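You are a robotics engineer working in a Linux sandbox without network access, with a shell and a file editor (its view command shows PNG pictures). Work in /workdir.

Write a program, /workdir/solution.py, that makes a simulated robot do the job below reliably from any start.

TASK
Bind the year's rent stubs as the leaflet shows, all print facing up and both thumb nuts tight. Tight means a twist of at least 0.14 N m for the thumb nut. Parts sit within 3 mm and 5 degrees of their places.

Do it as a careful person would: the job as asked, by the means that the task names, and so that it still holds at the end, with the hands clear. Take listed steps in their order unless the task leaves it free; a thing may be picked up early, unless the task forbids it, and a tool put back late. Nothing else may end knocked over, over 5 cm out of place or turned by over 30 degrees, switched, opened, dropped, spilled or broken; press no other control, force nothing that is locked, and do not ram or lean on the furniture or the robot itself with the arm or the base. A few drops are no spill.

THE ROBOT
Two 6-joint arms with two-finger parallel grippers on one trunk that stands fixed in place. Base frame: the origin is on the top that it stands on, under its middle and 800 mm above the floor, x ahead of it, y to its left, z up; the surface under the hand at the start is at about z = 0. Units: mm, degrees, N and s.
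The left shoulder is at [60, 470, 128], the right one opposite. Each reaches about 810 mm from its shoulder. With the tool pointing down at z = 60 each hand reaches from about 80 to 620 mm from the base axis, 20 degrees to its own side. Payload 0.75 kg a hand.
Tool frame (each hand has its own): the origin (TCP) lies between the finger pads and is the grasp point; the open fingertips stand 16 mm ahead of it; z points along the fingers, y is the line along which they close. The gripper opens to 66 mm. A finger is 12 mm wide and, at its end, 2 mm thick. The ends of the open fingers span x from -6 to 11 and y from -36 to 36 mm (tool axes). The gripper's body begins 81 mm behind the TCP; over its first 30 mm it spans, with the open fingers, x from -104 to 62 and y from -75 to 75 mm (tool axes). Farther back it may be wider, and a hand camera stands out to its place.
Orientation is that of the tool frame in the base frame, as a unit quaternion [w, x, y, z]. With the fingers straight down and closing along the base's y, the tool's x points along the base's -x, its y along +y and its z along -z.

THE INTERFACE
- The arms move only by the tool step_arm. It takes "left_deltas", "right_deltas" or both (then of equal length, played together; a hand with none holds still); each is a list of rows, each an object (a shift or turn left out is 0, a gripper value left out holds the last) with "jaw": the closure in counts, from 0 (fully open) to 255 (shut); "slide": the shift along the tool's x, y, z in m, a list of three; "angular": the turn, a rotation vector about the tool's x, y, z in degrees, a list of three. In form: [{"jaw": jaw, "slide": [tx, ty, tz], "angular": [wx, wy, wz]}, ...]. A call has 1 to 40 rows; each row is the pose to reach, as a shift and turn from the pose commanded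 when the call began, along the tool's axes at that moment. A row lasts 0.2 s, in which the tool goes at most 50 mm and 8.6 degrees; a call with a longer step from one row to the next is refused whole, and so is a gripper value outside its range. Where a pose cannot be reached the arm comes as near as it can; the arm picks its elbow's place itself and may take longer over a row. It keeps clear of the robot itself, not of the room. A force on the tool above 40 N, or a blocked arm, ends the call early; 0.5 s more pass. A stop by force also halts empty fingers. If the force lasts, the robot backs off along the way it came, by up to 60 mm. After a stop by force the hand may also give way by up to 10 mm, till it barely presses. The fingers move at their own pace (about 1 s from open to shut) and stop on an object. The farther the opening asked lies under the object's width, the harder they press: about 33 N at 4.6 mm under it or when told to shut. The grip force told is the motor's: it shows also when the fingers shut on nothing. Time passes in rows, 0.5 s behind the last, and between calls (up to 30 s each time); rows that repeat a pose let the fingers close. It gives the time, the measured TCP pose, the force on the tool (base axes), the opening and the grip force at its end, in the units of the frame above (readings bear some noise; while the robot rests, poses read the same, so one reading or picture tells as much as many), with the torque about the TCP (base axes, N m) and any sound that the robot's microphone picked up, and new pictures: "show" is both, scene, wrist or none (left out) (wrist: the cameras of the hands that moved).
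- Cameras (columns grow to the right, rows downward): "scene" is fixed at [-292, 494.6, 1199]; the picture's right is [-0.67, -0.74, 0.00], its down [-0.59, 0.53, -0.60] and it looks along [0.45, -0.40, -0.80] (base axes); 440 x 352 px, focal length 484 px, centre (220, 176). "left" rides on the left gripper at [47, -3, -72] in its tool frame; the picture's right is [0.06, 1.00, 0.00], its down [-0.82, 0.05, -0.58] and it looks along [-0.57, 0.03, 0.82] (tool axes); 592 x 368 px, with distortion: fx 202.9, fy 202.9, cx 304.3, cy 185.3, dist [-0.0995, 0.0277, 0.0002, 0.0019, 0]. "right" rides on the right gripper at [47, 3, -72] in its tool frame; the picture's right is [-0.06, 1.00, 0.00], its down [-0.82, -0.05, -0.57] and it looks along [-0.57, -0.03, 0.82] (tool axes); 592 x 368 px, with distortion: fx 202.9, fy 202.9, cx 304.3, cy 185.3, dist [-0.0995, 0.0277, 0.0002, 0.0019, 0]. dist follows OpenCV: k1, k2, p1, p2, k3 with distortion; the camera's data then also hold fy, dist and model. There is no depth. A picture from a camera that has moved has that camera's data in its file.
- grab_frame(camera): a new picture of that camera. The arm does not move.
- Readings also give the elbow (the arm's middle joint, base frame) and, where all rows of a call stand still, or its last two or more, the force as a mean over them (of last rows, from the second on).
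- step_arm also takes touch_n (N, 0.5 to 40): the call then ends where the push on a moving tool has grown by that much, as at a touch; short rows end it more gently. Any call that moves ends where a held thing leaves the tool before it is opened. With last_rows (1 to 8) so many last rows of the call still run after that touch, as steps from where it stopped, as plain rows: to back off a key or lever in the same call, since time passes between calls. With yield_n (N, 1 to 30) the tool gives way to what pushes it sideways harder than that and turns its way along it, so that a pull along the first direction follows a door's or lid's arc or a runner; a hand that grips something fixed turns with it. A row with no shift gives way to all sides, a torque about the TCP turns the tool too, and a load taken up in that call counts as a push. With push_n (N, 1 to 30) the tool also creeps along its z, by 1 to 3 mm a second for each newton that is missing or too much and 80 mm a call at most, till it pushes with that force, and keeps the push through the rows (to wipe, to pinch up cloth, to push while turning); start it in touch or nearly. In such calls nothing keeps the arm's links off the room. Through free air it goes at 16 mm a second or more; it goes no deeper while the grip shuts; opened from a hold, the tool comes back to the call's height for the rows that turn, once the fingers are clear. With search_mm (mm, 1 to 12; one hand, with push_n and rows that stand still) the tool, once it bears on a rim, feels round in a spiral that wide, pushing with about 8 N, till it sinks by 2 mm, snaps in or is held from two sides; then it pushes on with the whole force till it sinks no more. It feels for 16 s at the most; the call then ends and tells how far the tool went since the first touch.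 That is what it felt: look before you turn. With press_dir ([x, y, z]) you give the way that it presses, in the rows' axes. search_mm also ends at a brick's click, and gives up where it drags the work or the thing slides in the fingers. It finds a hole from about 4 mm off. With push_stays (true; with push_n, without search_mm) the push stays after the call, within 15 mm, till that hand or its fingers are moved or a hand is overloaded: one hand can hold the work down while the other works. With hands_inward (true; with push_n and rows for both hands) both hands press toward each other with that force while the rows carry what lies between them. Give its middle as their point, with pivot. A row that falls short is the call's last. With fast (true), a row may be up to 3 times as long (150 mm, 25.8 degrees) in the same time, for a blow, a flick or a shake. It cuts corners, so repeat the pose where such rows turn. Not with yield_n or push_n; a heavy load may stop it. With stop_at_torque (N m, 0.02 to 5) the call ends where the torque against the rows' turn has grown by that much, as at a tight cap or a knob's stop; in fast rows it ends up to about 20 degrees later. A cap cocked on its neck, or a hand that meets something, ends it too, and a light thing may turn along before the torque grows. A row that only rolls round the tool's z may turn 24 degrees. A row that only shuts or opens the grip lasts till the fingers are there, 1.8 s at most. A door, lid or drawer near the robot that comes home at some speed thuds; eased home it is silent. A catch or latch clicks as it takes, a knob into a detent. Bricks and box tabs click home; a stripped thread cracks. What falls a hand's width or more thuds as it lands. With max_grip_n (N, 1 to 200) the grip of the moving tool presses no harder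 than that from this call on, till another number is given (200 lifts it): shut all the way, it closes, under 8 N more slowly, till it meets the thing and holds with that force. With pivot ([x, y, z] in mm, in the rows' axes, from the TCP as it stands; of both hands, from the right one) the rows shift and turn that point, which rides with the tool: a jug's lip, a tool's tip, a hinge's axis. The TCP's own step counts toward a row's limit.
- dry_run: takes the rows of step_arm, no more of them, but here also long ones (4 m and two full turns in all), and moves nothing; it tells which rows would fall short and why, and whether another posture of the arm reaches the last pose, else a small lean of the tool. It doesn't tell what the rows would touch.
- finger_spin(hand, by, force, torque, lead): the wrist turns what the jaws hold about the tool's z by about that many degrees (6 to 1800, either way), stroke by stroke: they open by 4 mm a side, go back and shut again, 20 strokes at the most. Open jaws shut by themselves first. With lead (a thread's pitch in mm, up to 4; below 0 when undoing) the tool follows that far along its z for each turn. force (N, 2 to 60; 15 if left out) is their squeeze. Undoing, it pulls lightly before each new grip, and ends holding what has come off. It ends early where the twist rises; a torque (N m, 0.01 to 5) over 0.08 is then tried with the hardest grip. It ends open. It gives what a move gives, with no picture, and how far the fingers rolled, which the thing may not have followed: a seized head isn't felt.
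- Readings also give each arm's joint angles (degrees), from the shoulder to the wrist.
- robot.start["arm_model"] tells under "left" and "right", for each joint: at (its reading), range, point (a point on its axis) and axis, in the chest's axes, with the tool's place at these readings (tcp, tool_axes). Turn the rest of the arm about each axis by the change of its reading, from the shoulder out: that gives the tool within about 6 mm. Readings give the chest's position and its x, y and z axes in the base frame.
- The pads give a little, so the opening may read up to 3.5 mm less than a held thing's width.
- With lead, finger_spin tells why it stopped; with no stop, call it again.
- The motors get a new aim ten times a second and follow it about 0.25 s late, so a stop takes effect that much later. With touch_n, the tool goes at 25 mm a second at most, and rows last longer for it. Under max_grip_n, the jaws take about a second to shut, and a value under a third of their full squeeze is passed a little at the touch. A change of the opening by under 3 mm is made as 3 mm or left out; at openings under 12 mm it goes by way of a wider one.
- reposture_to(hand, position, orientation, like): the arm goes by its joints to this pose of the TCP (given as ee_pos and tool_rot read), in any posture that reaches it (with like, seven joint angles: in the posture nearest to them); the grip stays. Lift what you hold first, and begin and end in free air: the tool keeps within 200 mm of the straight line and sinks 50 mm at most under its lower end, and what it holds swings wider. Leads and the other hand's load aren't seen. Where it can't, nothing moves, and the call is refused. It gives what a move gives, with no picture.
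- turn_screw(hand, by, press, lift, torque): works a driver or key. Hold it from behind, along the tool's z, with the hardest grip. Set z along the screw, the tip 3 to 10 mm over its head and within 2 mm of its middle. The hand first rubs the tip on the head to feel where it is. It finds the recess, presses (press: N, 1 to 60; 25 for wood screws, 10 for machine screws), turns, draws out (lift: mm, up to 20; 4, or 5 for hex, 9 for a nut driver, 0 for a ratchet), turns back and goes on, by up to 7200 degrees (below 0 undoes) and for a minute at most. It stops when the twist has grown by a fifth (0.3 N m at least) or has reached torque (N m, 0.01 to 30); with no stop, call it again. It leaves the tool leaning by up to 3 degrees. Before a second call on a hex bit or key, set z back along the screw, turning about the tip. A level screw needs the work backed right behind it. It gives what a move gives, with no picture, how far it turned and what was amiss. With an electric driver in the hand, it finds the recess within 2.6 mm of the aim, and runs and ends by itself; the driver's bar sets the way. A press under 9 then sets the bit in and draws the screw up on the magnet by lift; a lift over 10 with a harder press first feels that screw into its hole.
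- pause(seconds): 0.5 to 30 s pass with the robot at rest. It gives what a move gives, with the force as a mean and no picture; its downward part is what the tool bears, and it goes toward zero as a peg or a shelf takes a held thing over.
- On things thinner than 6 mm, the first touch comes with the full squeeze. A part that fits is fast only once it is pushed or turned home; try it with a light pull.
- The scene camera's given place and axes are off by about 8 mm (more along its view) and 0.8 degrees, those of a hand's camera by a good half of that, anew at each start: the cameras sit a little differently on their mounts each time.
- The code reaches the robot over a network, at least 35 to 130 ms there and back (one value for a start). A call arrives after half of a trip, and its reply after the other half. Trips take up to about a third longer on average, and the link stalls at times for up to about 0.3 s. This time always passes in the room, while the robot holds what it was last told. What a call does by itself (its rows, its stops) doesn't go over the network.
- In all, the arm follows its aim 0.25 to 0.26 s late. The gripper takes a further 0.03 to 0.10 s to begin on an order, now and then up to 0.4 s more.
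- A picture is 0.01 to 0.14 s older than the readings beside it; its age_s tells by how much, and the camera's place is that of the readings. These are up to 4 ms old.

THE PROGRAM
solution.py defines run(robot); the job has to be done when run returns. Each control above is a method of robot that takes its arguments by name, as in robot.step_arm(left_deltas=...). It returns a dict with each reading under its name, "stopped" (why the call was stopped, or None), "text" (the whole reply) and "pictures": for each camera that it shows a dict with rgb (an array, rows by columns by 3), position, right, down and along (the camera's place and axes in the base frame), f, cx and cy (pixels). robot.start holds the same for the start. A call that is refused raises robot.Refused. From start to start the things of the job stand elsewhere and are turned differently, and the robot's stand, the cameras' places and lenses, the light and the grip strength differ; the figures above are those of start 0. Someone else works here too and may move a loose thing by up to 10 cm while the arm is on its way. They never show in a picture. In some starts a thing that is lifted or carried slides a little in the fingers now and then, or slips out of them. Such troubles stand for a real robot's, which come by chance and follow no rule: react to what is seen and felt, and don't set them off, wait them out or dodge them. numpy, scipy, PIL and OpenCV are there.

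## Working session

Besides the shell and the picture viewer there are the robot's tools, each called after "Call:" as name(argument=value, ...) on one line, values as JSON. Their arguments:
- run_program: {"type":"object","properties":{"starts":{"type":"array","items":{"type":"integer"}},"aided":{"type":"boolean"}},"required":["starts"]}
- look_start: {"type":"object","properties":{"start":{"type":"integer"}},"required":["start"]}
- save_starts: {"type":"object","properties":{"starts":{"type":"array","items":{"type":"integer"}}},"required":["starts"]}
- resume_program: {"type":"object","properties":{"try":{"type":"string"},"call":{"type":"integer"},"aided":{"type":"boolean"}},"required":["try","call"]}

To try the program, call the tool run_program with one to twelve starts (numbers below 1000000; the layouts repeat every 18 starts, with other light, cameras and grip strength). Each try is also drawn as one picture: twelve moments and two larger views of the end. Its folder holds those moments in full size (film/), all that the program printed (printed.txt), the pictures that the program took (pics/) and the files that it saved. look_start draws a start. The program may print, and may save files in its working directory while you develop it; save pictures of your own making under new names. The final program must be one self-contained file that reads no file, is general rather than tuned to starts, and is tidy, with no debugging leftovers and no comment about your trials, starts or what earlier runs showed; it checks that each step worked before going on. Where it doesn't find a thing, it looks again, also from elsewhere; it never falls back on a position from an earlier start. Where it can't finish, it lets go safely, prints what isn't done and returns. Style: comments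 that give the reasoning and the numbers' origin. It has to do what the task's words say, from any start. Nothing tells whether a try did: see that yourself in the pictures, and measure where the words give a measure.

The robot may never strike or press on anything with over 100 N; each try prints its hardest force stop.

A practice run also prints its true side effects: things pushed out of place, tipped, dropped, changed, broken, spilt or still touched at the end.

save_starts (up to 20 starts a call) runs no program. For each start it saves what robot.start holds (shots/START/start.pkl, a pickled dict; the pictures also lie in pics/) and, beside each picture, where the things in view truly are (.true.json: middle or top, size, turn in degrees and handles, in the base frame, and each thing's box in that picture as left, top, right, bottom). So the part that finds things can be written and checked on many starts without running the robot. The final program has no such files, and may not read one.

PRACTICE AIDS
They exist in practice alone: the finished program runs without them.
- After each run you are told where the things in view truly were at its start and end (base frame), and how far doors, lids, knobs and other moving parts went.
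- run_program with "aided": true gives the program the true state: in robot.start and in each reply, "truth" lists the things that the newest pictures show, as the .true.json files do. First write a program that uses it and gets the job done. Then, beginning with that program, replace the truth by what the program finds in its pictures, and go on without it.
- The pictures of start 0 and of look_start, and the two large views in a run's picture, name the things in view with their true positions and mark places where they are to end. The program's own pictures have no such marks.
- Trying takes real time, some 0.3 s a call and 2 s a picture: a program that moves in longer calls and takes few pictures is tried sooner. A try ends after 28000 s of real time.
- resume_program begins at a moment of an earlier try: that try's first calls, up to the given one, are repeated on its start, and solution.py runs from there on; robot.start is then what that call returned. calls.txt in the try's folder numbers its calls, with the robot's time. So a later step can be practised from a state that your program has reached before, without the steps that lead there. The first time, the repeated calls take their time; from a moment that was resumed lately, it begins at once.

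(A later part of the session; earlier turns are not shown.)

```bash
cd /workdir && sed -n 1,460p src/e_job.py
```

```text
# ------------------------------------------------------------------ the job

BINDER_X = 205.0        # where both arms reach the posts with ease
TIP_HEIGHT = 11.5       # fingertips in a grasp: midway between a board and the cards on its rails
STROKE = 330.0          # of the wrist on a nut, within its range of 350
MARGIN = 0.04           # N m: three times what the mean of two readings of the twist errs by
TIGHT = 0.14 + MARGIN
STIFFNESS = 0.0016      # N m by which a nut's twist grows, at most, for each degree on the stack

# A post's chamfer finds a hole from 1.7 mm off, a nut's bore from 1.3. After a miss the aim is shifted about that
# far: first along the binder toward the camera, whose slanted view of a held part errs most that way; then across.
AIMS = [(0, 0), (0.6, 0), (1.8, 0), (-1.2, 0), (0, 1.2), (0, -1.2), *product((1.5, -1.2), (1.2, -1.2))]

# Points on the bulky parts of a hand, in the tool frame: the rail that the fingers run on, the
# camera, and the wrist with the housing opposite the camera.
HAND = np.array([(x, y, z) for x, rear in ((-27, -111), (21, -99))
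                 for y in np.linspace(-75, 75, 7) for z in np.linspace(-79, rear, 4)]
                + [(62, y, -81) for y in (-20, 0, 20)]
                + [(x, y, z) for x in (-104, -70, -30, 30) for y in (-30, 0, 30) for z in range(-96, -200, -12)])


def end_of(grip):
    """Over which end of a held part the camera is: 1 for its x, -1 for the other."""
    return np.sign(grip[0, 0])


def reached(twists):
    """What a nut has been twisted with: the mean of the two highest readings. The first entry is only a guess."""
    return sum(sorted(twists[1:])[-2:]) / 2


class Job:
    def __init__(self, robot):
        self.arms = []
        self.arms += [Arm(robot, name, self.arms) for name in ("left", "right")]
        self.back = Thing("binder back", MAROON, (150, 68, 6), 6.0, 0)
        self.parts = leaflet_order()
        self.bar, *self.nuts = self.parts[-3:]
        self.bound_bar = replace(self.bar, mirrors=(WOOD,))     # on the cover no true wood is beside it
        self.stack = [self.back]
        self.place = None       # where the binder is worked on
        self.riser = []         # its solids
        self.misses = []        # the grasps that have failed since one held
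        self.blanks = []        # (thing, pose) wherever a thing didn't show on a closer look
        self.corrections = {}   # to the binder's pose as each lookout shows it
        self.boards = {}        # the middle of the board on each side
        self.nut_fell = False   # from then on, no nut is trusted to stand upright

    @property
    def height(self):
        """Of the stack, without the nuts."""
        return sum(part.size[2] for part in self.stack if not part.round)

    @property
    def face(self):
        """The binder as it looks from above: the uppermost sheet, and the bar on it if that is there."""
        sheet = [part for part in self.stack if part.sheet][-1]
        bar = [np.add(self.bar.outline, (0, 0, POST_Y, POST_Y))] * (self.bar in self.stack)
        return replace(sheet, size=(*sheet.size[:2], min(self.height, 34)), side=0, top=self.height,
                       fields=(*sheet.fields, *bar),
                       pose=nudged(self.back.pose, (0, 0, self.height - self.back.top)))

    def seat(self, part):
        """The pose of a part on the stack, or where it goes next; of a nut, before it is screwed down."""
        below = self.stack[:self.stack.index(part)] if part in self.stack else self.stack
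        under = POST_LENGTH - NUT_SLIDE if part.round else sum(other.size[2] for other in below) - self.back.top
        return self.back.pose @ pose((*part.seat, under + part.size[2]))

    def bulk(self, above):
        """The stack with its tabs as a solid, 3 mm wider all round and up to so far above its top."""
        return box(self.back.pose, (-63, -29, -20), (72, 29, self.height - self.back.top + above))

    def loose(self, but=None):
        """The parts that are known to lie about."""
        return [part for part in self.parts if part not in (but, *self.stack) and part.pose is not None]

    def look(self, arm):
        view = arm.look()
        if arm.held:
            view.solids.append(arm.held.solid(view.tool @ arm.grip, 1.5))
        return view

    def park(self, arm):
        arm.travel(level(220, 300 * arm.side, 180, -90 * arm.side) @ DOWN)

    # ---- finding out where everything is

    def sight(self, view, things):
        """Sightings of the things' corners; a thing seen for the first time gets its pose."""
        sightings = []
        for thing in things:
            if thing.pose is None and thing.side != -view.arm.side:
                guess, match = view.search(thing, (300, 260 * thing.side, thing.top), 190, thing.yaws)
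            elif thing.pose is not None and view.sees(carry(thing.pose, thing.corners())).sum() >= 3:
                guess, match = view.search(thing, thing.pose[:3, 3], 60, yaw_of(thing.pose) + np.arange(-16, 17, 4))
            else:
                continue
            if match < (0.7 if thing.pose is None else 0.55):
                continue
            frame, share = view.fit(thing, guess, (5, 5, 8, 3, 3, 4))
            points = thing.corners()[view.sees(carry(frame, thing.corners()))]
            if share > 0.6 and len(points) >= 3:
                sightings.append((view, thing, points, view.pixels(carry(frame, points))))
                if thing.pose is None:
                    thing.pose = guess
        return sightings

    def survey(self):
        """Looks at the parts from many sides, which shows where they lie and how the arms err."""
        marks = [self.back] + self.parts[:-3]
        views, ahead = [], []
        for arm in self.arms:
            arm.travel(level(260, 260 * arm.side, 260, 0) @ DOWN, opening=OPENING)
        for arm in self.arms:
            s = arm.side

            def visit(x, y, z, yaw, tilt=(0, 0, 0)):
                arm.move(nudged(level(x, y, z, yaw) @ DOWN, turn=tilt))
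                views.append(arm.look())
                self.sight(views[-1], [thing for thing in marks if thing.pose is None])
            visit(210, 190 * s, 250, 0)
            visit(335, 200 * s, 250, 0)
            visit(330, 110 * s, 290, 0, (0, -42, 0))
            ahead.append(views[-1])
            x, y = np.mean([t.pose[:2, 3] for t in marks if t.side == s and t.pose is not None], axis=0)
            visit(x - 10, y + 50 * s, 170, 0, (25 * s, 0, 0))
            visit(x - 10, y - 50 * s, 170, 0, (-25 * s, 0, 0))
            visit(x - 30, y - 50 * s, 170, 80 * s)
            visit(x - 60, y, 90, 0)
            visit(x - 30, y + 50 * s, 150, -90 * s)
            visit(x - 50, y - 20 * s, 130, -90 * s, (40 * s, 0, 0))
            visit(220, 20 * s, 170, -90 * s)
            self.park(arm)
        for _ in range(2):
            calibrate(self.arms, [one for view in views for one in self.sight(view, marks)])
        self.find_riser(ahead)
        for side in (1, -1):    # the four coloured parts lie on the far two thirds of their board
            x, y = np.mean([t.pose[:2, 3] for t in self.parts[:8] if t.side == side and t.pose is not None], axis=0)
            self.boards[side] = level(x - 30, y, BOARD_TOP, 0)
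        self.place = self.working_place()
        if self.back.pose is None:
            self.find(self.arms[0], self.back)
            self.park(self.arms[0])

    def find_riser(self, views):
        """The riser's top overhangs the desk just where a hand's rail is in a grasp."""
        foot = LeafletFoot("leaflet", GREY, (428, 8, 0), 135.0, 0)
        for view in views:
            view.place()
        whole, match = max((view.search(foot, (500, 30, foot.top), 120, np.arange(-112, -65, 1.5)) for view in views),
                           key=lambda found: found[1])
        if match < 0.4:
            raise Stuck("the riser with the leaflet wasn't found")
        for view in views:      # each arm sees the end that it has to keep clear of
            side = view.arm.side
            end, match = view.search(replace(foot, size=(40, 8, 0), side=side), carry(whole, (-194 * side, 0, 0)), 40,
                                     [yaw_of(whole)])
            at = end @ pose((194 * side, 0, 0)) if match > 0.4 else whole
            # The riser is 500 wide and its planks 12 thick; it begins 40 before the leaflet. 5 mm are added.
            self.riser += [box(at @ pose((-128 * side, 0, 0)), (-128, -45, -15), (128, 190, 5)),
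                           box(at @ pose((-244 * side, 0, 0)), (-11, -45, -135), (11, 190, 0))]

    def clear(self, tool, lift=60):
        """Whether a hand stays off the riser at this pose, and on its way straight up from it."""
        return not any(meet(carry(tool, HAND) + (0, 0, z), self.riser) for z in np.linspace(0, lift, 7))

    def off_binder(self, tool, opening):
        """Whether a hand stays off the binder."""
        fingers = [(x * (9 + 0.3 * up), side * (opening / 2 + out * (3 + 0.37 * up)), FINGERTIP - up)
                   for up in range(0, 80, 6) for x in (-1, 0, 1) for side in (-1, 1) for out in (0, 1)]
        # Fingertips may come down on the stack beside something that lies there, so its top is left out.
        posts = [box(self.back.pose, tip - (8, 8, POST_LENGTH), tip + (8, 8, 5)) for tip in TIPS]
        return not meet(carry(tool, np.r_[fingers, HAND]), posts + [self.bulk(-6)])

    def free(self, arm, tool, opening):
        return self.clear(tool) and self.off_binder(tool, opening) and arm.room(tool) > 3

    def candidates(self, view, thing, around):
        """Where a thing may be, round that place or on the binder: the face it shows, its pose and the match."""
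        faces = [thing]
        if thing.side:      # a part may have fallen on the binder, or look like one that is bound already
            view.solids += [part.solid(self.seat(part), 2) for part in self.stack if part.hues == thing.hues]
            if thing.fields:        # on its face, a stub block looks like its divider
                faces.append(replace(thing, face_down=not thing.face_down))
                view.solids += [part.solid(part.pose, 4) for part in self.loose(thing) if part.colour == thing.colour]
            for face in faces:
                guess, match = view.search(face, self.face.pose[:3, 3] + (0, 0, thing.size[2]), 70, face.yaws)
                if view.likeness(face, guess) > 0.8:
                    yield face, guess, match
            view.solids.append(self.bulk(2))
        for face in faces:
            guess, match = view.search(face, around, 200, face.yaws)
            if view.likeness(face, guess) >= 0.5:
                yield face, guess, match

    def find(self, arm, thing):
        """Seeks a thing from high above: where it was last seen, then, if in doubt, from other places."""
        spots = [(x, y * arm.side) for x, y in ((210, 200), (320, 200), (250, 40), (260, 340), (140, 160))]
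        if thing.pose is not None:
            aside = (30, 190 * arm.side) if arm.held else (-20, 0)      # what is held hides what is below
            spots.insert(0, (thing.pose[:2, 3] + aside).clip((140, -400), (330, 400)))
        best, thing.pose = 0, None
        for x, y in spots:
            above = level(x, y, 220, 0) @ DOWN
            if best > 0.15 * abs(thing.side) or arm.room(above) < 0:
                continue
            arm.travel(above, opening=None if arm.held else OPENING)
            for face, guess, match in self.candidates(self.look(arm), thing, (x + 20, y, thing.top)):
                lead = match - (0.4 if face.labels else 0.55)       # over what most other things reach
                lead /= 1 + sum(norm(gap(guess, place)[:2]) < 60 for sought, place in self.blanks if sought is thing)
                if lead > best:
                    best, thing.pose, thing.face_down = lead, guess, face.face_down
        if thing.pose is None and not thing.side:       # a part is left to the other arm to seek
            raise Stuck("the binder wasn't found")

    def spot(self, view, thing):
        """Measures a loose thing anew, if it shows near where it was."""
        x, y, z = thing.pose[:3, 3]
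        if thing.round:
            yaws, reach, ways = thing.yaws, 16, [(z, 10, 0.3)]
        else:   # it lies as it was laid out or, after a fall, askew on the desk, on a board or on other parts
            yaws, reach = thing.yaws[abs(wrapped(2 * (thing.yaws - yaw_of(thing.pose)))) < 30], 40
            ways = [(thing.top, 3, 0.3), (z, 10, 10)] + [(thing.size[2] + under, 10, 10) for under in (0, 10, 20, 32)]
        fits = []
        for top, rise, tilt in ways:
            guess, match = view.search(thing, (x, y, top), reach, yaws)
            if match > 0.4:
                fits.append(view.fit(thing, guess, (3, 3, rise, tilt, tilt, 3), WIDE if tilt > 1 else NEAR))
                if fits[-1][1] > 0.9:
                    break
        frame, share = max(fits, key=lambda fit: fit[1], default=(None, 0))
        if share <= 0.5:
            return False
        if thing.round:     # its size tells its height within 2 mm: enough to know the board from the desk
            frame[2, 3] = next((top for top in (thing.top, thing.size[2]) if abs(frame[2, 3] - top) < 3.5), frame[2, 3])
        thing.pose = view.right_way_round(thing, frame) if thing.tab else frame
        return True

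    # ---- placing the binder

    def working_place(self):
        """Midway between the boards, lying as the parts do."""
        edges, yaws = [], []
        for side in (1, -1):
            parts = [part for part in self.loose() if part.side == side]
            yaws.append(np.median([yaw_of(part.pose) % 180 - 180 for part in parts]))
            along = level(0, 0, 0, yaws[-1])[:3, 0]
            end = side * max((side * carry(part.pose, part.corners()) @ along).max() for part in parts)
            edges.append((end - BINDER_X * along[0]) / along[1])
        return level(BINDER_X, np.clip(np.mean(edges), -45, 45), self.back.top, np.mean(yaws))

    @property
    def strayed(self):
        """Whether the binder is too far from its working place for one of the arms."""
        way = gap(self.back.pose, self.place)
        return norm(way[:2]) > 35 or abs(way[5]) > 20

    def by_back(self, view):
        """The bare back's pose, or None. Its posts tell which way round it lies."""
        back = self.back
        if self.spot(view, back):
            return max((level(*back.pose[:2, 3], back.top, yaw_of(back.pose) + turn) for turn in (0, 180)),
                       key=lambda frame: sum(view.tip(tip, 3)[1] for tip in carry(frame, TIPS)))

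    def locate(self, arm):
        """Measures the binder anew with that arm's camera."""
        for _ in range(3):
            x, y = self.back.pose[:2, 3]
            bare = self.stack == [self.back]
            arm.travel(level(min(x - 15, 300), y, 170, 0) @ DOWN if bare else self.overhead(-arm.side), opening=OPENING)
            frame = self.by_back(arm.look()) if bare else self.binder_in(arm.look(), 9)
            if frame is not None:
                self.back.pose = frame
                return
            self.find_binder(arm)
        raise Stuck("the binder couldn't be measured")

    def fetch_binder(self):
        """Brings the binder to its working place: the bare back is carried by a post, a stack slid by its sides."""
        back = self.back
        if self.stack == [back]:
            width, lift, holds = 5, 14, [level(x, y, 38, yaw) for x, y, _ in TIPS for yaw in range(0, 360, 30)]
        else:
            width, lift, holds = 52, 0, [level(0, 0, max(self.height - 6, 26), yaw) for yaw in (0, 180)]
        arm = self.arms[int(back.pose[1, 3] < 0)]
        for _ in range(6):
            self.locate(arm)
            way = gap(back.pose, self.place)
            if norm(way[:2]) < 20 and abs(way[5]) < 12:
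                return self.park(arm)
            plans = []
            for turn in (way[5], way[5] / 2):
                route = [level(*(back.pose[:2, 3] + share * way[:2]), 0, yaw_of(back.pose) + share * turn)
                         for share in np.linspace(0, 1, 6)]
                for hold in holds:
                    tools = [frame @ hold @ DOWN for frame in route]
                    if all(self.clear(tool) for tool in tools):
                        plans.append((min(arm.room(tool) for tool in tools), tools, route[-1]))
                # Poses 36 degrees apart at most: 20 to spare at each means the roll never meets its end.
                plans = [plan for plan in plans if plan[0] > 20]
                if plans:
                    break
            else:
                raise Stuck("the binder is out of reach")
            _, tools, end = max(plans, key=lambda plan: plan[0])
            arm.travel(tools[0], opening=width + 35)
            arm.settle(tools[0], 2, 2)
            arm.shut(40 if lift else 15)
            if -3 < arm.width - width < 2:
                arm.move(*[nudged(tool, (0, 0, lift)) for tool in tools], tools[-1], pace=22)
                back.pose = nudged(end, (0, 0, back.top))
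            arm.open(width + 35)
        raise Stuck("the binder couldn't be brought within reach of both hands")

    # ---- taking a thing

    def grasp(self, arm, thing, lean=0, along=0, turn=0):
        """The tool with the fingertips on either side of a thing.

        Unless turned, the camera is at the end that will point to the arm's own side on the binder.
        """
        depth = TIP_HEIGHT - thing.top + 3 * abs(np.sin(np.radians(lean)))
        return (thing.pose @ level(along, 0, depth, turn + 90 - 90 * arm.side) @ DOWN
                @ pose(turn=(0, lean, 0)) @ pose((0, 0, -FINGERTIP)))

    def grasps(self, arm, thing, lean=0, along=0, turn=0):
        """Those that the arm can make, of that grasp and the same the other way round."""
        grasps = [self.grasp(arm, thing, lean, along, turn + yaw) for yaw in (0, 180)]
        return [grasp for grasp in grasps if self.clear(grasp, 6 if lean else 60) and arm.room(grasp) > 3]

    def descend(self, arm, thing, grasp):
        """Lowers the fingers beside the thing, to the grasp or to the ground. False if they don't get below its top."""
        up, depth = thing.pose[:3, 2], thing.top - TIP_HEIGHT
        above = nudged(grasp, (depth + 5) * up)
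        arrived = arm.move(nudged(above, max(0, gap(above, arm.tool)[:3] @ up) * up), above, pace=15)
        if not arrived or gap(above, arm.tool)[2] > 4 or arm.push > 10:
            return False                               # a finger stands on something
        arm.settle(above, 2, 1.5, tries=2)
        # Beside a fallen thing the ground may be higher than under it, so the fingers feel their way.
        for share in (1,) if thing.lies_level else (0.4, 0.6, 0.8, 1):
            goal = nudged(above, -share * (depth + 5) * up)
            arrived = arm.move(goal, pace=6)
            if not arrived or arm.push > 7 and gap(goal, arm.tool)[2] > 1:
                break
        return arrived and gap(grasp, arm.tool)[2] <= depth + 1.5

    def pinch(self, arm, thing, grasp):
        """Lowers the open fingers round the thing and shuts them; the opening tells if they have it."""
        self.misses.append(grasp)
        arm.open(thing.size[1] + 10)
        if not self.descend(arm, thing, grasp):
            return False
        if (short := gap(grasp, arm.tool)[2]) > 3:      # fingertips on the ground have to slide on it
            arm.move(nudged(grasp, (0, 0, short - 2)))
        arm.shut(12 if thing.size[2] < 3 else 20, thing.size[1] - 7)    # cards get no more than they need
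        if arm.has(thing):
            self.misses.clear()
        else:
            arm.open(thing.size[1] + 10)
        return arm.has(thing)

    def shift(self, arm, thing, grasp, way):
        """Lays a thing a little way off without turning it."""
        if self.pinch(arm, thing, grasp):
            lifted = nudged(grasp, (0, 0, 6 if thing.lies_level else 14))
            arm.move(lifted, nudged(lifted, way), nudged(grasp, way), pace=12)
            arm.open(thing.size[1] + 14)
            thing.pose, grasp = nudged(thing.pose, way), nudged(grasp, way)
        return grasp

    def draw_out(self, arm, thing):
        """Fetches a thing from beside the riser and lays it where its like has lain.

        The hand leans so far that its rail passes under the riser's top.
        """
        def leaning():
            for lean in (50, 45, 55, 40, 60, 35):
                for grasp in self.grasps(arm, thing, lean):
                    if arm.side * grasp[1, 2] > 0:
                        return grasp
            raise Stuck(f"the {thing.name} is out of reach")
        grasp = leaning()
        others = [part.pose[:3, 3] for part in self.loose()]
        ways = [gap(thing.pose, part.home)[:3] for part in self.stack
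                if part.size == thing.size and min(norm(part.home[:3, 3] - other) for other in others) > 65]
        # Failing that, 12 mm nearer: a card still lies well on its 40 mm rails.
        way = min((way for way in ways if way[0] < -50), key=norm, default=np.array([-12, 0, 0])) * (1, 1, 0)
        over = np.array([0, 0, thing.top - TIP_HEIGHT + 5])
        front = nudged(grasp, over + (-80, way[1], 0))
        arm.travel(nudged(front, (0, 0, 12)), opening=OPENING)
        arm.settle(front, 3, 1.5)
        arm.move(nudged(grasp, over), pace=15)
        if self.spot(self.look(arm), thing):
            grasp = self.shift(arm, thing, leaning(), way)
        else:
            thing.pose = None
        arm.move(nudged(grasp, over), front, pace=15)

    def push_along(self, arm, thing, view):
        """Pushes a thing lengthwise with shut fingers, so that one end stands out beyond its neighbour."""
        def hindrance(place):
            x, y = place
            return (3 * view.clutter(thing.pose, x, y, 14, 10)
                    + view.clutter(thing.pose, -1.2 * x, 0, 40, thing.size[1] + 26))
        self.misses.clear()
        behind, aside = thing.size[0] / 2 + 13, thing.size[1] / 4
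        for x, y in sorted(((x, y) for y in (0, -aside, aside) for x in (-behind, behind)), key=hindrance):
            for grasp in self.grasps(arm, thing, along=x):
                start, way = nudged(grasp, y * thing.pose[:3, 1]), -42 * np.sign(x) * thing.pose[:3, 0] * (1, 1, 0)
                if all(self.off_binder(tool, 0) and self.clear(tool) for tool in (start, nudged(start, way))):
                    arm.travel(nudged(start, (0, 0, 20)), opening=0)
                    if not self.descend(arm, thing, start):
                        break
                    start[2, 3] = arm.tool[2, 3] + 0.5      # fingertips that are pushed over the ground dig in
                    arm.move(start, nudged(start, way), nudged(start, 0.9 * way + (0, 0, 25)), pace=8)
                    thing.pose = nudged(thing.pose, 0.8 * way)
                    return

    def hover(self, thing, grasp):
        """Where to measure a thing from: 45 mm up it shows whole. A nut is seen plumb, free of parallax."""
        near, far = (grasp @ pose((-38 if thing.round else 8, 0, -up)) for up in (45, 90))
        return near if self.off_binder(nudged(near, (0, 0, -10)), OPENING) else far

    def way_for(self, thing, view, grasp, lean, along):
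        """Which way to shift a thing if that grasp is too far out, or leans, and so won't do for carrying it."""
        laid_out = thing.size[2] > 5 and thing.lies_level       # a card on another card still lies level
        if abs(along) < (20 if laid_out else 40):               # a hand leans away from what is in its way
            return -30 * unit(grasp[:3, 2] * (1, 1, 0)) * bool(lean)
        room = [view.clutter(thing.pose, 0, side * (thing.size[1] / 2 + 12), 100, 14) for side in (-1, 1)]
        if min(room) < 0.1 < max(room) and laid_out:            # off its one neighbour
            return 11 * np.sign(room[0] - room[1]) * thing.pose[:3, 1] * (1, 1, 0)
        return along * thing.pose[:3, 0] * (1, 1, 0)        # its middle to where the fingers have found room

    def overlap(self, thing, along):
        """How much of a card's width, so far along it, lies on other parts, which the fingers would take along."""
        others = [part.solid(part.pose, 3) for part in self.loose(thing) if not part.round]
        points = carry(thing.pose, list(product((along - 7, along + 7), (-22, 0, 22), (-4,))))
        return np.mean([meet(point[None], others) for point in points])

    def choose(self, arm, thing, view, shifts):
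        """The grasp that promises most, with its way_for: central, upright, new, and over bare wood."""
        turns = (0, -30, 30, -60, 60, 90) if thing.round else (0,)
        alongs = [along for along in (0, -12, 12, -24, 24, -38, 38, -50, 50) if abs(along) < thing.size[0] / 2]
        # What shows beside a thing that lies askew or high may be under it, and then does no harm.
        dread = 2 if thing.lies_level else 0.8
        best, width = (np.inf, None, None), thing.size[1]
        for along, turn, lean in product(alongs, turns, (0, -10, 10, -20, 20, -35, 35)):
            cost = (1 + shifts / 2) * norm((along, 2 * lean, turn / 3)) / 120 + 3 * self.overlap(thing, along) ** 2
            for grasp in self.grasps(arm, thing, lean, along, turn) if cost < best[0] else ():
                frame = thing.pose @ level(0, 0, 0, turn)
                middle = carry(inv(frame) @ grasp, (0, 0, FINGERTIP - 10))[0]       # of the fingers' last 20 mm
                span = 34 + 2 * abs(middle - along)
                crowd = max(view.clutter(frame, middle, side * (width / 2 + 9.5), span, 9) for side in (-1, 1))
                # A board's edge or rail looks like any wood; only a miss nearby tells of it.
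                doubt = sum(max(0, 0.5 - norm(gap(grasp, miss)[:3]) / 80) for miss in self.misses)
                choice = (cost + min(crowd * span / 8.5, dread) + doubt, grasp,
                          self.way_for(thing, view, grasp, lean, along))
                free = all(self.off_binder(tool, width + 10) and self.clear(tool, 10)
                           for tool in (grasp, nudged(grasp, choice[2])))
```

```bash
cd /workdir && sed -n 461,921p src/e_job.py
```

```text
                stale = any(norm(gap(tool, miss)) < 9 for tool in (grasp, grasp @ HALF_TURN) for miss in self.misses)
                if choice[0] < best[0] and free and not stale:
                    best = choice
        return best[1:]

    def examine(self, arm, nut):
        """Views of a nut: at a slant from the side away from the binder, and from right above."""
        pairs = [[level(*nut.pose[:3, 3], yaw) @ DOWN @ pose((x, 0, -up)) for x in (up - 5, -38)]
                 for up in (50, 95) for yaw in range(0, 360, 30)]
        for pair in sorted(pairs, key=lambda pair: 3 * pair[0][2, 3] - norm(gap(pair[0], self.back.pose)[:2])):
            if all(self.free(arm, nudged(tool, (0, 0, -10)), OPENING) for tool in pair):
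                for tool in pair:
                    arm.travel(tool, opening=OPENING)
                    yield arm.look()
                return
        raise Stuck(f"the {nut.name} is out of reach")

    def right_up(self, arm, nut):
        """True if a nut stands on its collar. If not, it is laid on the emptied board, turned toward upright.

        By leaning one way to take it and the other way to lay it down, the hand turns it by 80 degrees
        at a time. From 38 degrees off upright it falls onto its collar.
        """
        views, expected = list(self.examine(arm, nut)), nut.pose[:3, 3] - (0, 0, 5)
        tilt, frame, match = nut_rest(views, expected)
        nut.pose = level(*frame[:3, 3] + (0, 0, 5), -90) if match > 0.35 else None
        if nut.pose is None or norm(frame[:3, 3] - expected) > 14:
            return False
        if tilt == 0:
            return True
        # Unless it lies upside down, only a grasp square to its axis holds, and there is room for a deeper one.
        length, depth = (nut.size[0], 4) if tilt == 180 else (10, 7)
        head = replace(nut, size=(length, *nut.size[1:]), top=TIP_HEIGHT + depth, pose=frame)
        board = self.boards[arm.side]
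        leaning = [grasp for lean in (40, -40) for grasp in self.grasps(arm, head, lean, 3)
                   if grasp[:3, 2] @ frame[:3, 0] > 0 and self.free(arm, grasp, 32)]
        if leaning and norm(gap(frame, board)[:2]) < 30 and len(self.misses) < 2:
            grasp = max(leaning, key=arm.room)
        else:
            grasp, _ = self.choose(arm, head, views[1], 0)
        if grasp is None or len(self.misses) > 3:
            self.push_along(arm, head, views[1])
            nut.pose = None
            return False
        arm.travel(nudged(grasp, (0, 0, 25)), opening=32)
        if self.pinch(arm, head, grasp):
            if head.round:      # it may be turned any way, so let that be the way the fingers point
                x, y = grasp[:2, 2] + 0.01 * grasp[:2, 0]
                frame = level(*frame[:3, 3], np.degrees(np.arctan2(y, x)))
            hold = inv(frame) @ grasp
            turn = min(tilt, 40 + np.degrees(np.arcsin(hold[0, 2])))
            ends = [board @ level(0, 0, 12.5, yaw) @ pose(turn=(0, turn, 0)) @ hold for yaw in (90, -90, 60, -120)]
            end = next((end for end in ends if self.free(arm, end, 32)), grasp)
            arm.travel(nudged(end, (0, 0, 12)))
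            arm.settle(nudged(end, (0, 0, 10)), 3, 1.5)
            arm.move(end, pace=5)
            nut.pose = level(*carry(end @ inv(hold), (0, 0, 0)), -90) if arm.has(nut) else None
            arm.open(32)
        return False

    def take(self, arm, thing):
        """Picks a thing up from wherever it lies now. False if it has got out of that arm's sight or reach."""
        shifts = 0
        for _ in range(20):
            if thing.pose is None:
                self.find(arm, thing)
            if thing.pose is None or arm.room(level(*thing.pose[:3, 3] + (0, -40 * arm.side, 60), 0) @ DOWN) < 0:
                return False
            aimed = self.grasps(arm, thing)
            if not aimed:
                self.draw_out(arm, thing)
                continue
            if thing.round and self.nut_fell and not self.right_up(arm, thing):
                continue
            arm.travel(self.hover(thing, aimed[0]), opening=OPENING)
            view = arm.look()
            if not self.spot(view, thing):
                self.blanks.append((thing, thing.pose))
                self.find(arm, thing)
                continue
            if not any(norm(gap(aimed[0], grasp)) < 12 for grasp in self.grasps(arm, thing)):
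                continue        # it is measured best from right above
            grasp, way = self.choose(arm, thing, view, shifts)
            if grasp is None or len(self.misses) > 3:
                self.push_along(arm, thing, view)
            elif way.any():
                self.shift(arm, thing, grasp, way)
                shifts += 1
            elif not thing.symmetric and (arm.name, end_of(inv(grasp) @ thing.pose)) not in self.corrections:
                self.sight_in(arm, arm.side)        # it can only be taken the other way round
            elif self.pinch(arm, thing, grasp):
                self.lift(arm, thing, grasp)
                return True
        raise Stuck(f"the {thing.name} couldn't be picked up")

    def lift(self, arm, thing, grasp):
        if thing.symmetric:     # however it is gripped, it counts as held the usual way round
            thing.pose = thing.pose @ level(0, 0, 0, yaw_of(inv(thing.pose) @ grasp @ DOWN) + 90 * arm.side - 90)
        if thing.home is None:
            thing.home = thing.pose
        arm.held, arm.grip = thing, inv(arm.tool) @ thing.pose
        arm.grip[1, 3] = 0      # the fingers centre it
        # What has fallen in between the index tabs would lift the binder, so it is drawn out first.
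        tabs = box(self.back.pose, (58, -29, -20), (78, 29, self.height - self.back.top - 3))
        out = 18 * self.back.pose[:3, 0] * meet(carry(thing.pose, border(thing.outline)[0]), [tabs])
        arm.move(nudged(grasp, out), nudged(grasp, out + (0, 0, 30)), pace=15)
        self.regard(arm)

    def regard(self, arm):
        """Measures how the thing sits in the fingers, where it may have slid, and gives the view."""
        view, spread = arm.look(), (3, 3, 1.5, 1, 1, 1) if arm.held.round else (3, 1, 2, 2, 4, 2)
        # A wide search would rather take the edge of a like colour behind, so a narrow one vies with it.
        frame, share = max((view.fit(arm.held, view.tool @ arm.grip, spread, reaches) for reaches in ((3, 2), WIDE)),
                           key=lambda fit: fit[1])
        if share > 0.4:
            arm.grip = inv(view.tool) @ frame
        view.solids.append(arm.held.solid(view.tool @ arm.grip, 1.5))
        return view

    def put_back(self, arm):
        """Lays what the fingers hold where it was laid out or, failing that, where it was last taken from."""
        thing = arm.held
        thing.pose = next((place for place in (thing.home, thing.home @ HALF_TURN)
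                           if self.free(arm, place @ inv(arm.grip), OPENING)), thing.pose)
        grasp = thing.pose @ inv(arm.grip)
        arm.travel(nudged(grasp, (0, 0, 25)))
        arm.move(nudged(grasp, (0, 0, 2)), pace=8)
        arm.open()

    def hand_over(self, giver, taker):
        """Turns a part over: it is held on edge, and the other hand takes it from behind. True if that has it."""
        part = giver.held
        giver.travel(pose((BINDER_X + 35, 0, 240), (-90 * giver.side, 0, 0)) @ DOWN)
        self.regard(giver)
        rear = replace(part, face_down=not part.face_down,
                       pose=giver.tool @ giver.grip @ pose((0, 0, -part.size[2]), (180, 0, 0)))

        def grasp():    # 28 mm from the giver's fingers; if it may, toward the end that the camera is over
            along = carry(inv(rear.pose), giver.tool[:3, 3])[0]
            return self.grasp(taker, rear, along=along - np.copysign(28, along + 10 * taker.side))
        for distance in (70, 45):
            taker.travel(grasp() @ pose((0, 0, -distance)), opening=OPENING)
            view = taker.look()
            frame, _ = max((view.fit(rear, guess, (4, 4, 4, 3, 3, 3), WIDE)
                            for guess in (rear.pose, rear.pose @ HALF_TURN)), key=lambda fit: fit[1])
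            rear.pose = view.right_way_round(rear, frame) if rear.tab else frame
        taken = self.pinch(taker, rear, grasp())
        if taken:
            part.face_down = rear.face_down
            taker.held, taker.grip = part, inv(taker.tool) @ rear.pose
        idle = giver if taken else taker
        idle.open()
        idle.move(idle.tool @ pose((0, 0, -80)), pace=15)
        self.park(idle)
        return taken

    # ---- putting it over the posts

    def find_binder(self, arm):
        face, before = self.face, yaw_of(self.back.pose)
        self.find(arm, face)
        turn = yaw_of(face.pose) - before
        if not face.labels:     # it looks much the same end for end
            turn = wrapped(2 * turn) / 2
        self.back.pose = level(*face.pose[:2, 3], self.back.top, before + turn)

    def by_cover(self, view):
        """The closed binder's pose, or None. The tips don't stand out against the clamp bar."""
        face, (x0, x1, y0, y1) = self.face, self.face.labels[0]
        guess, match = view.search(face, face.pose[:3, 3], 36, yaw_of(face.pose) + np.arange(-30, 31, 3))
        view.solids += [nut.solid(guess @ pose((*nut.seat, 16)), 5) for nut in self.nuts if nut in self.stack]
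        label, to_label = Thing("label", GREY, (x1 - x0, y1 - y0, 0), 0, 0), (0, (y0 + y1) / 2, -self.bar.size[2])
        frame, share = view.fit(label, guess @ pose(to_label), (6, 4, 0.05, 0.1, 0.1, 3), (22, 10, 5, 2))
        if match < 0.15 or share < 0.6:
            return None
        # The label can't be mistaken. Cover and bar both have 0.75 mm of play on the posts, so each has half a say.
        frame = frame @ pose(np.subtract((0, POST_Y, 0), to_label))
        bar, _ = view.fit(self.bound_bar, frame, (2, 1, 0.05, 0.1, 0.1, 1), (6, 4, 2))
        way = (gap(frame, bar) / 2).clip(-1, 1)
        return nudged(frame, way[:3], way[3:]) @ pose((0, -POST_Y, self.back.top - self.height))

    def binder_in(self, view, reach):
        return self.by_cover(view) if self.bar in self.stack else view.posts(self.back.pose, reach)

    def overhead(self, end):
        """The tool above the binder, with its camera over the post at that end."""
        return self.back.pose @ level(0, POST_Y, POST_LENGTH + 40, 90 + 90 * end) @ DOWN

    def over_tips(self, arm, height):
        """The tool when the held part's holes are so far above the posts' tips."""
        return self.back.pose @ pose((*arm.held.seat, POST_LENGTH + arm.held.size[2] + height)) @ inv(arm.grip)

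    def lookout(self, arm, end):
        """The tool swung aside about the post under its camera: then no part that it holds hides a tip."""
        swung = self.back.pose @ level(end * POST_X, POST_Y, POST_LENGTH + 38, end * 58)
        return swung @ level(-52 * end, -54, 0, 90 + 90 * end) @ DOWN

    def sight_in(self, arm, end):
        """Learns how far the lookout misplaces the posts, by seeing them from where the hand threads."""
        for _ in range(3):
            arm.travel(self.back.pose @ level(0, 0, POST_LENGTH + 26, 90 + 90 * end) @ DOWN, opening=OPENING)
            view = self.look(arm)
            if self.stack == [self.back]:
                frame, share = view.fit(self.back, self.back.pose, (4, 4, 3, 0.1, 0.1, 3))
                if share > 0.7:
                    arm.faults[FOOT[2]] += self.back.top - frame[2, 3]
                    view.place()
            true = view.posts(self.back.pose, 7)
            if true is not None:
                self.back.pose = true
                arm.move(self.lookout(arm, end))
                seeming = self.look(arm).posts(true, 5)
                if seeming is not None:
                    self.corrections[arm.name, end] = inv(seeming) @ true
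                    return
            self.find_binder(arm)
        raise Stuck("the posts weren't found")

    def sunk(self, arm):
        """How far the higher of the held part's holes has got below the tips."""
        tool = self.regard(arm).tool
        return POST_LENGTH - carry(inv(self.back.pose) @ tool @ arm.grip, arm.held.holes)[:, 2].max()

    def engage(self, arm):
        """Lowers the holes onto the tips in two short steps, since a miss pushes the part out of the grip."""
        if arm.held is self.bar:    # it mirrors the wood, so it is measured best against the cover
            arm.move(self.over_tips(arm, 14), pace=20)
            self.regard(arm)
        arm.move(self.over_tips(arm, 14), self.over_tips(arm, 5), pace=20)
        arm.settle(self.over_tips(arm, 4), 0.9, 2)
        for depth, enough in ((4, 4), (8, 3)):      # what stands on a tip seems to have sunk by 2.5 mm at most
            arm.move(self.over_tips(arm, -depth), pace=2)
            sunk = self.sunk(arm)
            if sunk < 0.7 or arm.askew:
                break
            if sunk > enough:
                return True
        arm.move(self.over_tips(arm, 8), pace=4)
        return False

    def slide_down(self, arm):
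        """Takes the held part down the posts in stages. Where it catches, it is eased off and comes anew."""
        # Fingertips that stand out below a part must not touch the stack, or they drag it as they open.
        below = max(0, FINGERTIP + 2 - arm.grip[2, 3] - arm.held.size[2])
        sunk, end = LEDGE - 4, max(POST_LENGTH + self.back.top - self.height - below - 1.5, 6)
        for _ in range(14):
            depth = min(sunk + 11, end)
            arm.move(self.over_tips(arm, -depth), pace=5)
            lag = gap(self.over_tips(arm, -depth), arm.tool)[2]
            if lag > 4:         # in free air the tool lags by 3 mm at most
                sunk = max(depth - lag - 4, 5)
                arm.move(self.over_tips(arm, -sunk), pace=4)
            elif (sunk := depth) == end:
                return

    def thread(self, arm, part, aims):
        """Puts the held part over the posts and lets it go. False if the holes won't find the tips."""
        end = end_of(arm.grip)
        key = (arm.name, part.name if part.round else end)
        for x, y in islice(aims, len(AIMS)):
            arm.travel(self.overhead(end) if part.round else self.lookout(arm, end))
            frame = self.binder_in(self.regard(arm), 9)
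            if arm.askew:
                break
            if frame is None:
                self.find_binder(arm)
                continue
            correction = self.corrections.get(key, np.eye(4)) @ pose((x * end, y, 0))
            self.back.pose = frame @ correction
            if self.strayed:
                break
            if self.engage(arm):
                self.corrections[key] = correction
                if not part.round:
                    self.slide_down(arm)
                arm.open(part.size[1] + 8)
                arm.move(arm.rise(TRAVEL_HEIGHT), pace=20)
                return True
        return False

    def rub_down(self, arm, part):
        """Frees a part that hangs on the posts: shut fingers circle as they press between them. True if it is down."""
        heights = np.arange(self.back.top + POST_LENGTH + part.size[2], self.height - 4, -0.4)
        circling = [self.back.pose @ level(x, POST_Y + y, z - self.back.top + FINGERTIP, 90 - 90 * arm.side) @ DOWN
                    for z, (x, y, _) in zip(heights, cycle(2.5 * CIRCLE[::9]))]
        arm.travel(nudged(circling[0], (0, 0, 8)), opening=0)
        for stage in np.array_split(circling, len(circling) // 12):
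            if not arm.move(*stage, pace=5) or gap(stage[-1], arm.tool)[2] > 8:
                break
        down = arm.tool[2, 3] - FINGERTIP < self.height + 3.5
        arm.move(arm.rise(TRAVEL_HEIGHT), pace=20)
        return down

    def confirm(self, arm, part):
        """Counts a part to the stack if it lies there, print up; it is looked at from both ends in case it glares."""
        rises = np.arange(0, self.back.top + POST_LENGTH - LEDGE - self.height, 12)
        look, rubbed = self.bound_bar if part is self.bar else part, 0
        self.stack.append(part)
        for end in (-arm.side, arm.side) * 2:
            arm.travel(self.overhead(end), opening=OPENING)
            view = arm.look()
            if not view.sits(look, self.seat(part)) and (frame := self.binder_in(view, 16)) is not None:
                self.back.pose = frame      # the binder has shifted as the part went down
            view.place()
            seat = self.seat(part)
            if view.sits(look, seat) and (part.round or rubbed > 1 or view.lies_flat(look, seat)):
                part.pose = seat
                return True
            if not part.round and any(view.sits(look, nudged(seat, (0, 0, rise))) for rise in rises):
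                rubbed += self.rub_down(arm, part)
            elif end == arm.side:
                break
        self.stack.pop()
        return False

    def add(self, part):
        arm, other = self.arms[::part.side]
        aims = cycle(AIMS)
        for _ in range(10):
            if self.strayed:
                self.park(arm)
                self.fetch_binder()
            try:
                if not self.take(arm, part):
                    self.park(arm)
                    arm, other = other, arm
                    continue
                if part.face_down and self.hand_over(arm, other):
                    arm, other = other, arm
                if not part.face_down and self.thread(arm, part, aims):
                    part.pose = self.face.pose
                else:
                    self.put_back(arm)
            except Dropped:
                part.pose = arm.tool @ arm.grip
                arm.open(part.size[1] + 8)
            # What slips out right over the posts may well end up on them.
            if norm(gap(part.pose, self.back.pose)[:2]) < 50 and not part.face_down and self.confirm(arm, part):
                return self.park(arm)
            self.nut_fell |= part.round
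            self.find(arm, part)
        raise Stuck(f"the {part.name} couldn't be brought over the posts")

    # ---- the nuts

    def approach(self, arm, nut):
        self.locate(arm)
        nut.pose = self.back.pose @ pose((*nut.seat, nut.pose[2, 3] - self.back.top))
        arm.move(nudged(arm.tool, (*gap(arm.tool, nut.pose)[:2], 0)), opening=40)

    def grip_nut(self, arm, nut):
        """Winds the wrist back above a nut and shuts the fingers hard on the upper 8 mm of its head."""
        above = nudged(arm.tool, (0, 0, nut.pose[2, 3] + FINGERTIP + 5 - arm.tool[2, 3]))
        arm.roll(arm.joints_for(above, arm.q), -STROKE / 2)
        frame, share = arm.look().fit(nut, nut.pose, (3, 3, 0.05, 0.1, 0.1, 0.1), WIDE)
        if share > 0.4:
            nut.pose = frame
        grasp = level(*nut.pose[:3, 3] + (0, 0, FINGERTIP - 8), yaw_of(arm.tool @ DOWN)) @ DOWN
        for _ in range(5):
            arm.settle(grasp, 1.2, 1.5, tries=3)
            arm.held, arm.grip = nut, inv(arm.tool) @ nut.pose
            arm.shut(200)
            # The jolt may let the hand sink. 6 mm lower, the fingertips would turn the clamp bar instead.
            if abs(gap(grasp, arm.tool)[2]) < 2.5:
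                return
            arm.open(40)
        raise Stuck(f"the {nut.name} couldn't be gripped")

    def stroke(self, arm, nut, twists):
        """Turns a nut as far as the wrist goes, and adds to twists what it took. True once it is tight.

        The strain eases within a second of each step, so a reading tells a little less than it was.
        """
        self.grip_nut(arm, nut)
        centre, wrist, tight = arm.q, -STROKE / 2, False
        while wrist < STROKE / 2 - 20 and not tight:
            wrist = min(wrist + np.clip((TIGHT - max(twists[-3:])) / STIFFNESS, 20, STROKE / 3), STROKE / 2)
            arm.roll(centre, wrist)
            if len(arm.idle) < 12:      # for five strokes the nut runs free: only the wrist's friction shows
                arm.idle.append(arm.twist)
            twists.append(arm.twist - min(np.mean(arm.idle), 0.15))
            tight = reached(twists) > TIGHT
        top = nut.pose[2, 3] - PITCH * (wrist + STROKE / 2) / 360
        nut.pose = level(*arm.tool[:2, 3], max(top, self.height + nut.size[2] - 0.5), 0)
        arm.open(40)
        return tight

    def hold_down(self, arm):
        """Presses shut fingers on the back's ledge, leaning out over its corner, away from the other hand."""
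        end = -arm.side
        for _ in range(5):
            self.locate(arm)
            if self.strayed:
                self.park(arm)
                self.fetch_binder()
                continue
            touch = self.back.pose @ pose((68 * end, 22, 2.5), (-25, 25 * end, 0)) @ level(0, 0, FINGERTIP, 90) @ DOWN
            near, away = touch @ pose((0, 0, -6)), touch @ pose((0, 0, -120))
            arm.travel(away, opening=0)
            arm.move(near, pace=20)
            arm.settle(near, 1.5, 2)
            arm.move(touch, nudged(touch, (0, 0, -6)), pace=3)     # the arm springs by about 2 N a mm
            if arm.push > 6 and abs(gap(touch, arm.tool)[2]) < 4:
                return near, away
            arm.move(near, away, pace=20)
        raise Stuck("the binder couldn't be held down")

    def tighten(self, nut, expected):
        """Screws a nut tight while the other hand keeps the binder from turning along.

        expected is the twist that it may have already.
        """
        arm, helper = self.arms if nut.seat[0] < 0 else self.arms[::-1]
        twists, tight = [expected], False
        for _ in range(6):
            way_out = self.hold_down(helper)
            try:
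                self.approach(arm, nut)
                tight = any(self.stroke(arm, nut, twists) for _ in range(10))       # the thread asks for seven
            except Dropped:     # a weak grip may not bear the whole margin; half of it will do then
                arm.open(40)
                tight = reached(twists) > TIGHT - MARGIN / 2
            finally:
                self.park(arm)
                helper.move(*way_out, pace=20)
                self.park(helper)
            if tight:
                return
        raise Stuck(f"the {nut.name} doesn't come tight")

    def work(self):
        self.survey()
        self.fetch_binder()
        for arm in self.arms:
            self.sight_in(arm, -arm.side)
            self.park(arm)
        for part in self.parts:
            self.add(part)
        # Each nut squeezes the stack, which eases the other, so both get a second go.
        for expected, nut in product((0, TIGHT), self.nuts):
            self.tighten(nut, expected)

    def give_up(self):
        """Lays down what is held and takes the hands clear."""
        for arm in self.arms:
            with suppress(Dropped):
                if arm.held:
                    self.put_back(arm)
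            arm.open(max(arm.width, 40))
            self.park(arm)


def run(robot):
    job = Job(robot)
    try:
        job.work()
        print("The stubs are bound and both thumb nuts are tight.")
    except (Stuck, robot.Refused) as reason:
        left = [part.name for part in job.parts if part not in job.stack]
        print(f"Stopped: {reason}. Not done: {', '.join(left + ['tightening the thumb nuts'])}.")
        job.give_up()
```

```bash
cd /workdir && sed -n '/^def nut_rest(/,$p' src/d_vision.py; cat dev/x7.py; cat dev/s.sh; dev/s.sh 049_start62 | cut -c1-400
```

```text
def nut_rest(views, head):
    """A nut's tilt, a level frame in its head with x toward the collar, and the match; head is a first guess."""
    for _ in range(2):      # the first round finds its distance, and so its size in the pictures
        found = [view.nut_rests(head) for view in views]
        matches = np.mean([matches for matches, _ in found], axis=0)
        across = [np.eye(3) - np.outer(*rays[[matches.argmax()] * 2]) for _, rays in found]
        head = np.linalg.solve(sum(across), sum(one @ view.camera[:3, 3] for one, view in zip(across, views)))
    tilt, yaw = NUT_RESTS[matches.argmax()]
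    return tilt, level(*head, yaw), matches.max()


def calibrate(arms, sightings):
    """Finds the arms' faults and the things' places that explain all sightings together.

    A sighting is a view, a thing, points of that thing and the pixels where they showed.
    """
    things = list(dict.fromkeys(thing for _, thing, _, _ in sightings))
    views = list(dict.fromkeys(view for view, _, _, _ in sightings))
    count = len(arms) * len(FAULT_SPREAD)

    def misses(values):
        for arm, faults in zip(arms, values[:count].reshape(len(arms), -1)):
            arm.faults = faults * FAULT_SPREAD
        for thing, (x, y, yaw) in zip(things, values[count:].reshape(-1, 3)):
            thing.pose = level(x, y, thing.top, yaw)
        for view in views:
            view.place()
        errors = np.concatenate([(view.pixels(carry(thing.pose, points)) - pixels).ravel()
                                 for view, thing, points, pixels in sightings]) / 0.5
        # Beyond a pixel an error counts ever less: the thing may have been moved meanwhile.
        return np.r_[errors / (1 + errors ** 2 / 4) ** 0.3, values[:count]]

    start = np.r_[np.concatenate([arm.faults / FAULT_SPREAD for arm in arms]),
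                  np.ravel([(*thing.pose[:2, 3], yaw_of(thing.pose)) for thing in things])]
    return np.median(abs(misses(least_squares(misses, start, x_scale="jac", ftol=1e-3, max_nfev=25).x))) * 0.5

# every sheet is first turned face down by a hand-over and dropped near the binder; the state is then forgotten
import random
_RNG = random.Random()
_oldadd = Job.add
def _add(job, part):
    if not part.sheet: return
    arm, other = job.arms[::part.side]
    try:
        job.take(arm, part)
        assert job.hand_over(arm, other)
        end = end_of(other.grip)
        other.travel(level(_RNG.uniform(130, 300), job.back.pose[1, 3] + _RNG.uniform(0, 100) * part.side, 115, _RNG.uniform(-120, -60) * other.side) @ DOWN)
        tr('INDUCED left the tool', part.name)
        part.pose = other.tool @ other.grip; other.open(); job.park(other); part.face_down = False; job.find(arm, part)
    except Dropped:
        for a in job.arms: a.open(); job.park(a)
    try: _oldadd(job, part)
    except Stuck as e:
        print('FAILED', e); job.give_up(); part.pose = None; job.misses.clear()
Job.add = _add
Job.tighten = lambda *a: None
#!/bin/bash
# s.sh RUN [from to]: one-line story per part
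awk -v a=${2:-0} -v b=${3:-99999} '$1<a||$1>b{next} /== add|INDUCED/{if($0~/INDUCED/)printf "\n@%s ",$1; else {s=$0; sub(/.*add/,"",s); printf "%s%s c%s: ",(last~/INDUCED/?"":"\n"),s,$1}; last=$0} /FOUND/{printf "f%s ",($0~/None/?"0":$NF=="down"?"dn":"")} /== hand_over/{printf "HAND "} /== shift/{printf "sh "} /== push/{printf "push "} /== thread/{printf "thr%s ",$1} /== put_back/{printf "back "} /INPLACE/{printf "IN%s ",$NF} /CHOICE None/{printf "c0 "} /CHOICE \(/{printf "c "} /SPOT.*False/{printf "s0 "} /held thing left/{printf "DROP "} /passed its limit/{printf "FORCE "} /== fetch/{printf "fetch "} /== rub/{printf "rub "} /== sight_in/{printf "si "} /== draw_out/{printf "draw "} /== right_up/{printf "ru "} /FAILED/{printf "FAILED%s ",$1} /SUNK/{if($NF<0.7)printf "m "} /posts None/{printf "p0 "} END{print ""}' /workdir/runs/$1/trace.txt
fetch si si 
 ['pink stub block'] c67: c sh FORCE c sh c thr91 DROP f c thr112 IN1 
 ['pink divider'] c129: c thr140 DROP IN0 f c thr175 IN1 
 ['yellow stub block'] c192: c thr201 DROP f c thr215 IN1 
 ['yellow divider'] c233: c thr241 DROP p0 IN0 f c sh c sh c sh c0 push c thr296 m m IN1 
 ['green stub block'] c329: draw sh c thr350 DROP IN0 f c thr375 IN1 
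 ['green divider'] c390: c thr402 DROP f c c sh c sh c thr448 IN1 
 ['blue stub block'] c462: c thr470 DROP IN0 f c thr497 IN1 
 ['blue divider'] c520: c thr532 DROP IN0 f c c thr562 m m IN1 
 ['cover'] c592: c thr603 DROP f c thr620 IN1 
 ['clamp bar'] c634: f c thr652 DROP f c thr667 m m IN1 
 ['right thumb nut'] c703: f c thr713 DROP IN1 
 ['left thumb nut'] c725: f s0 f c thr739 DROP IN0 f ru c ru ru ru c thr803 m m IN1 
```

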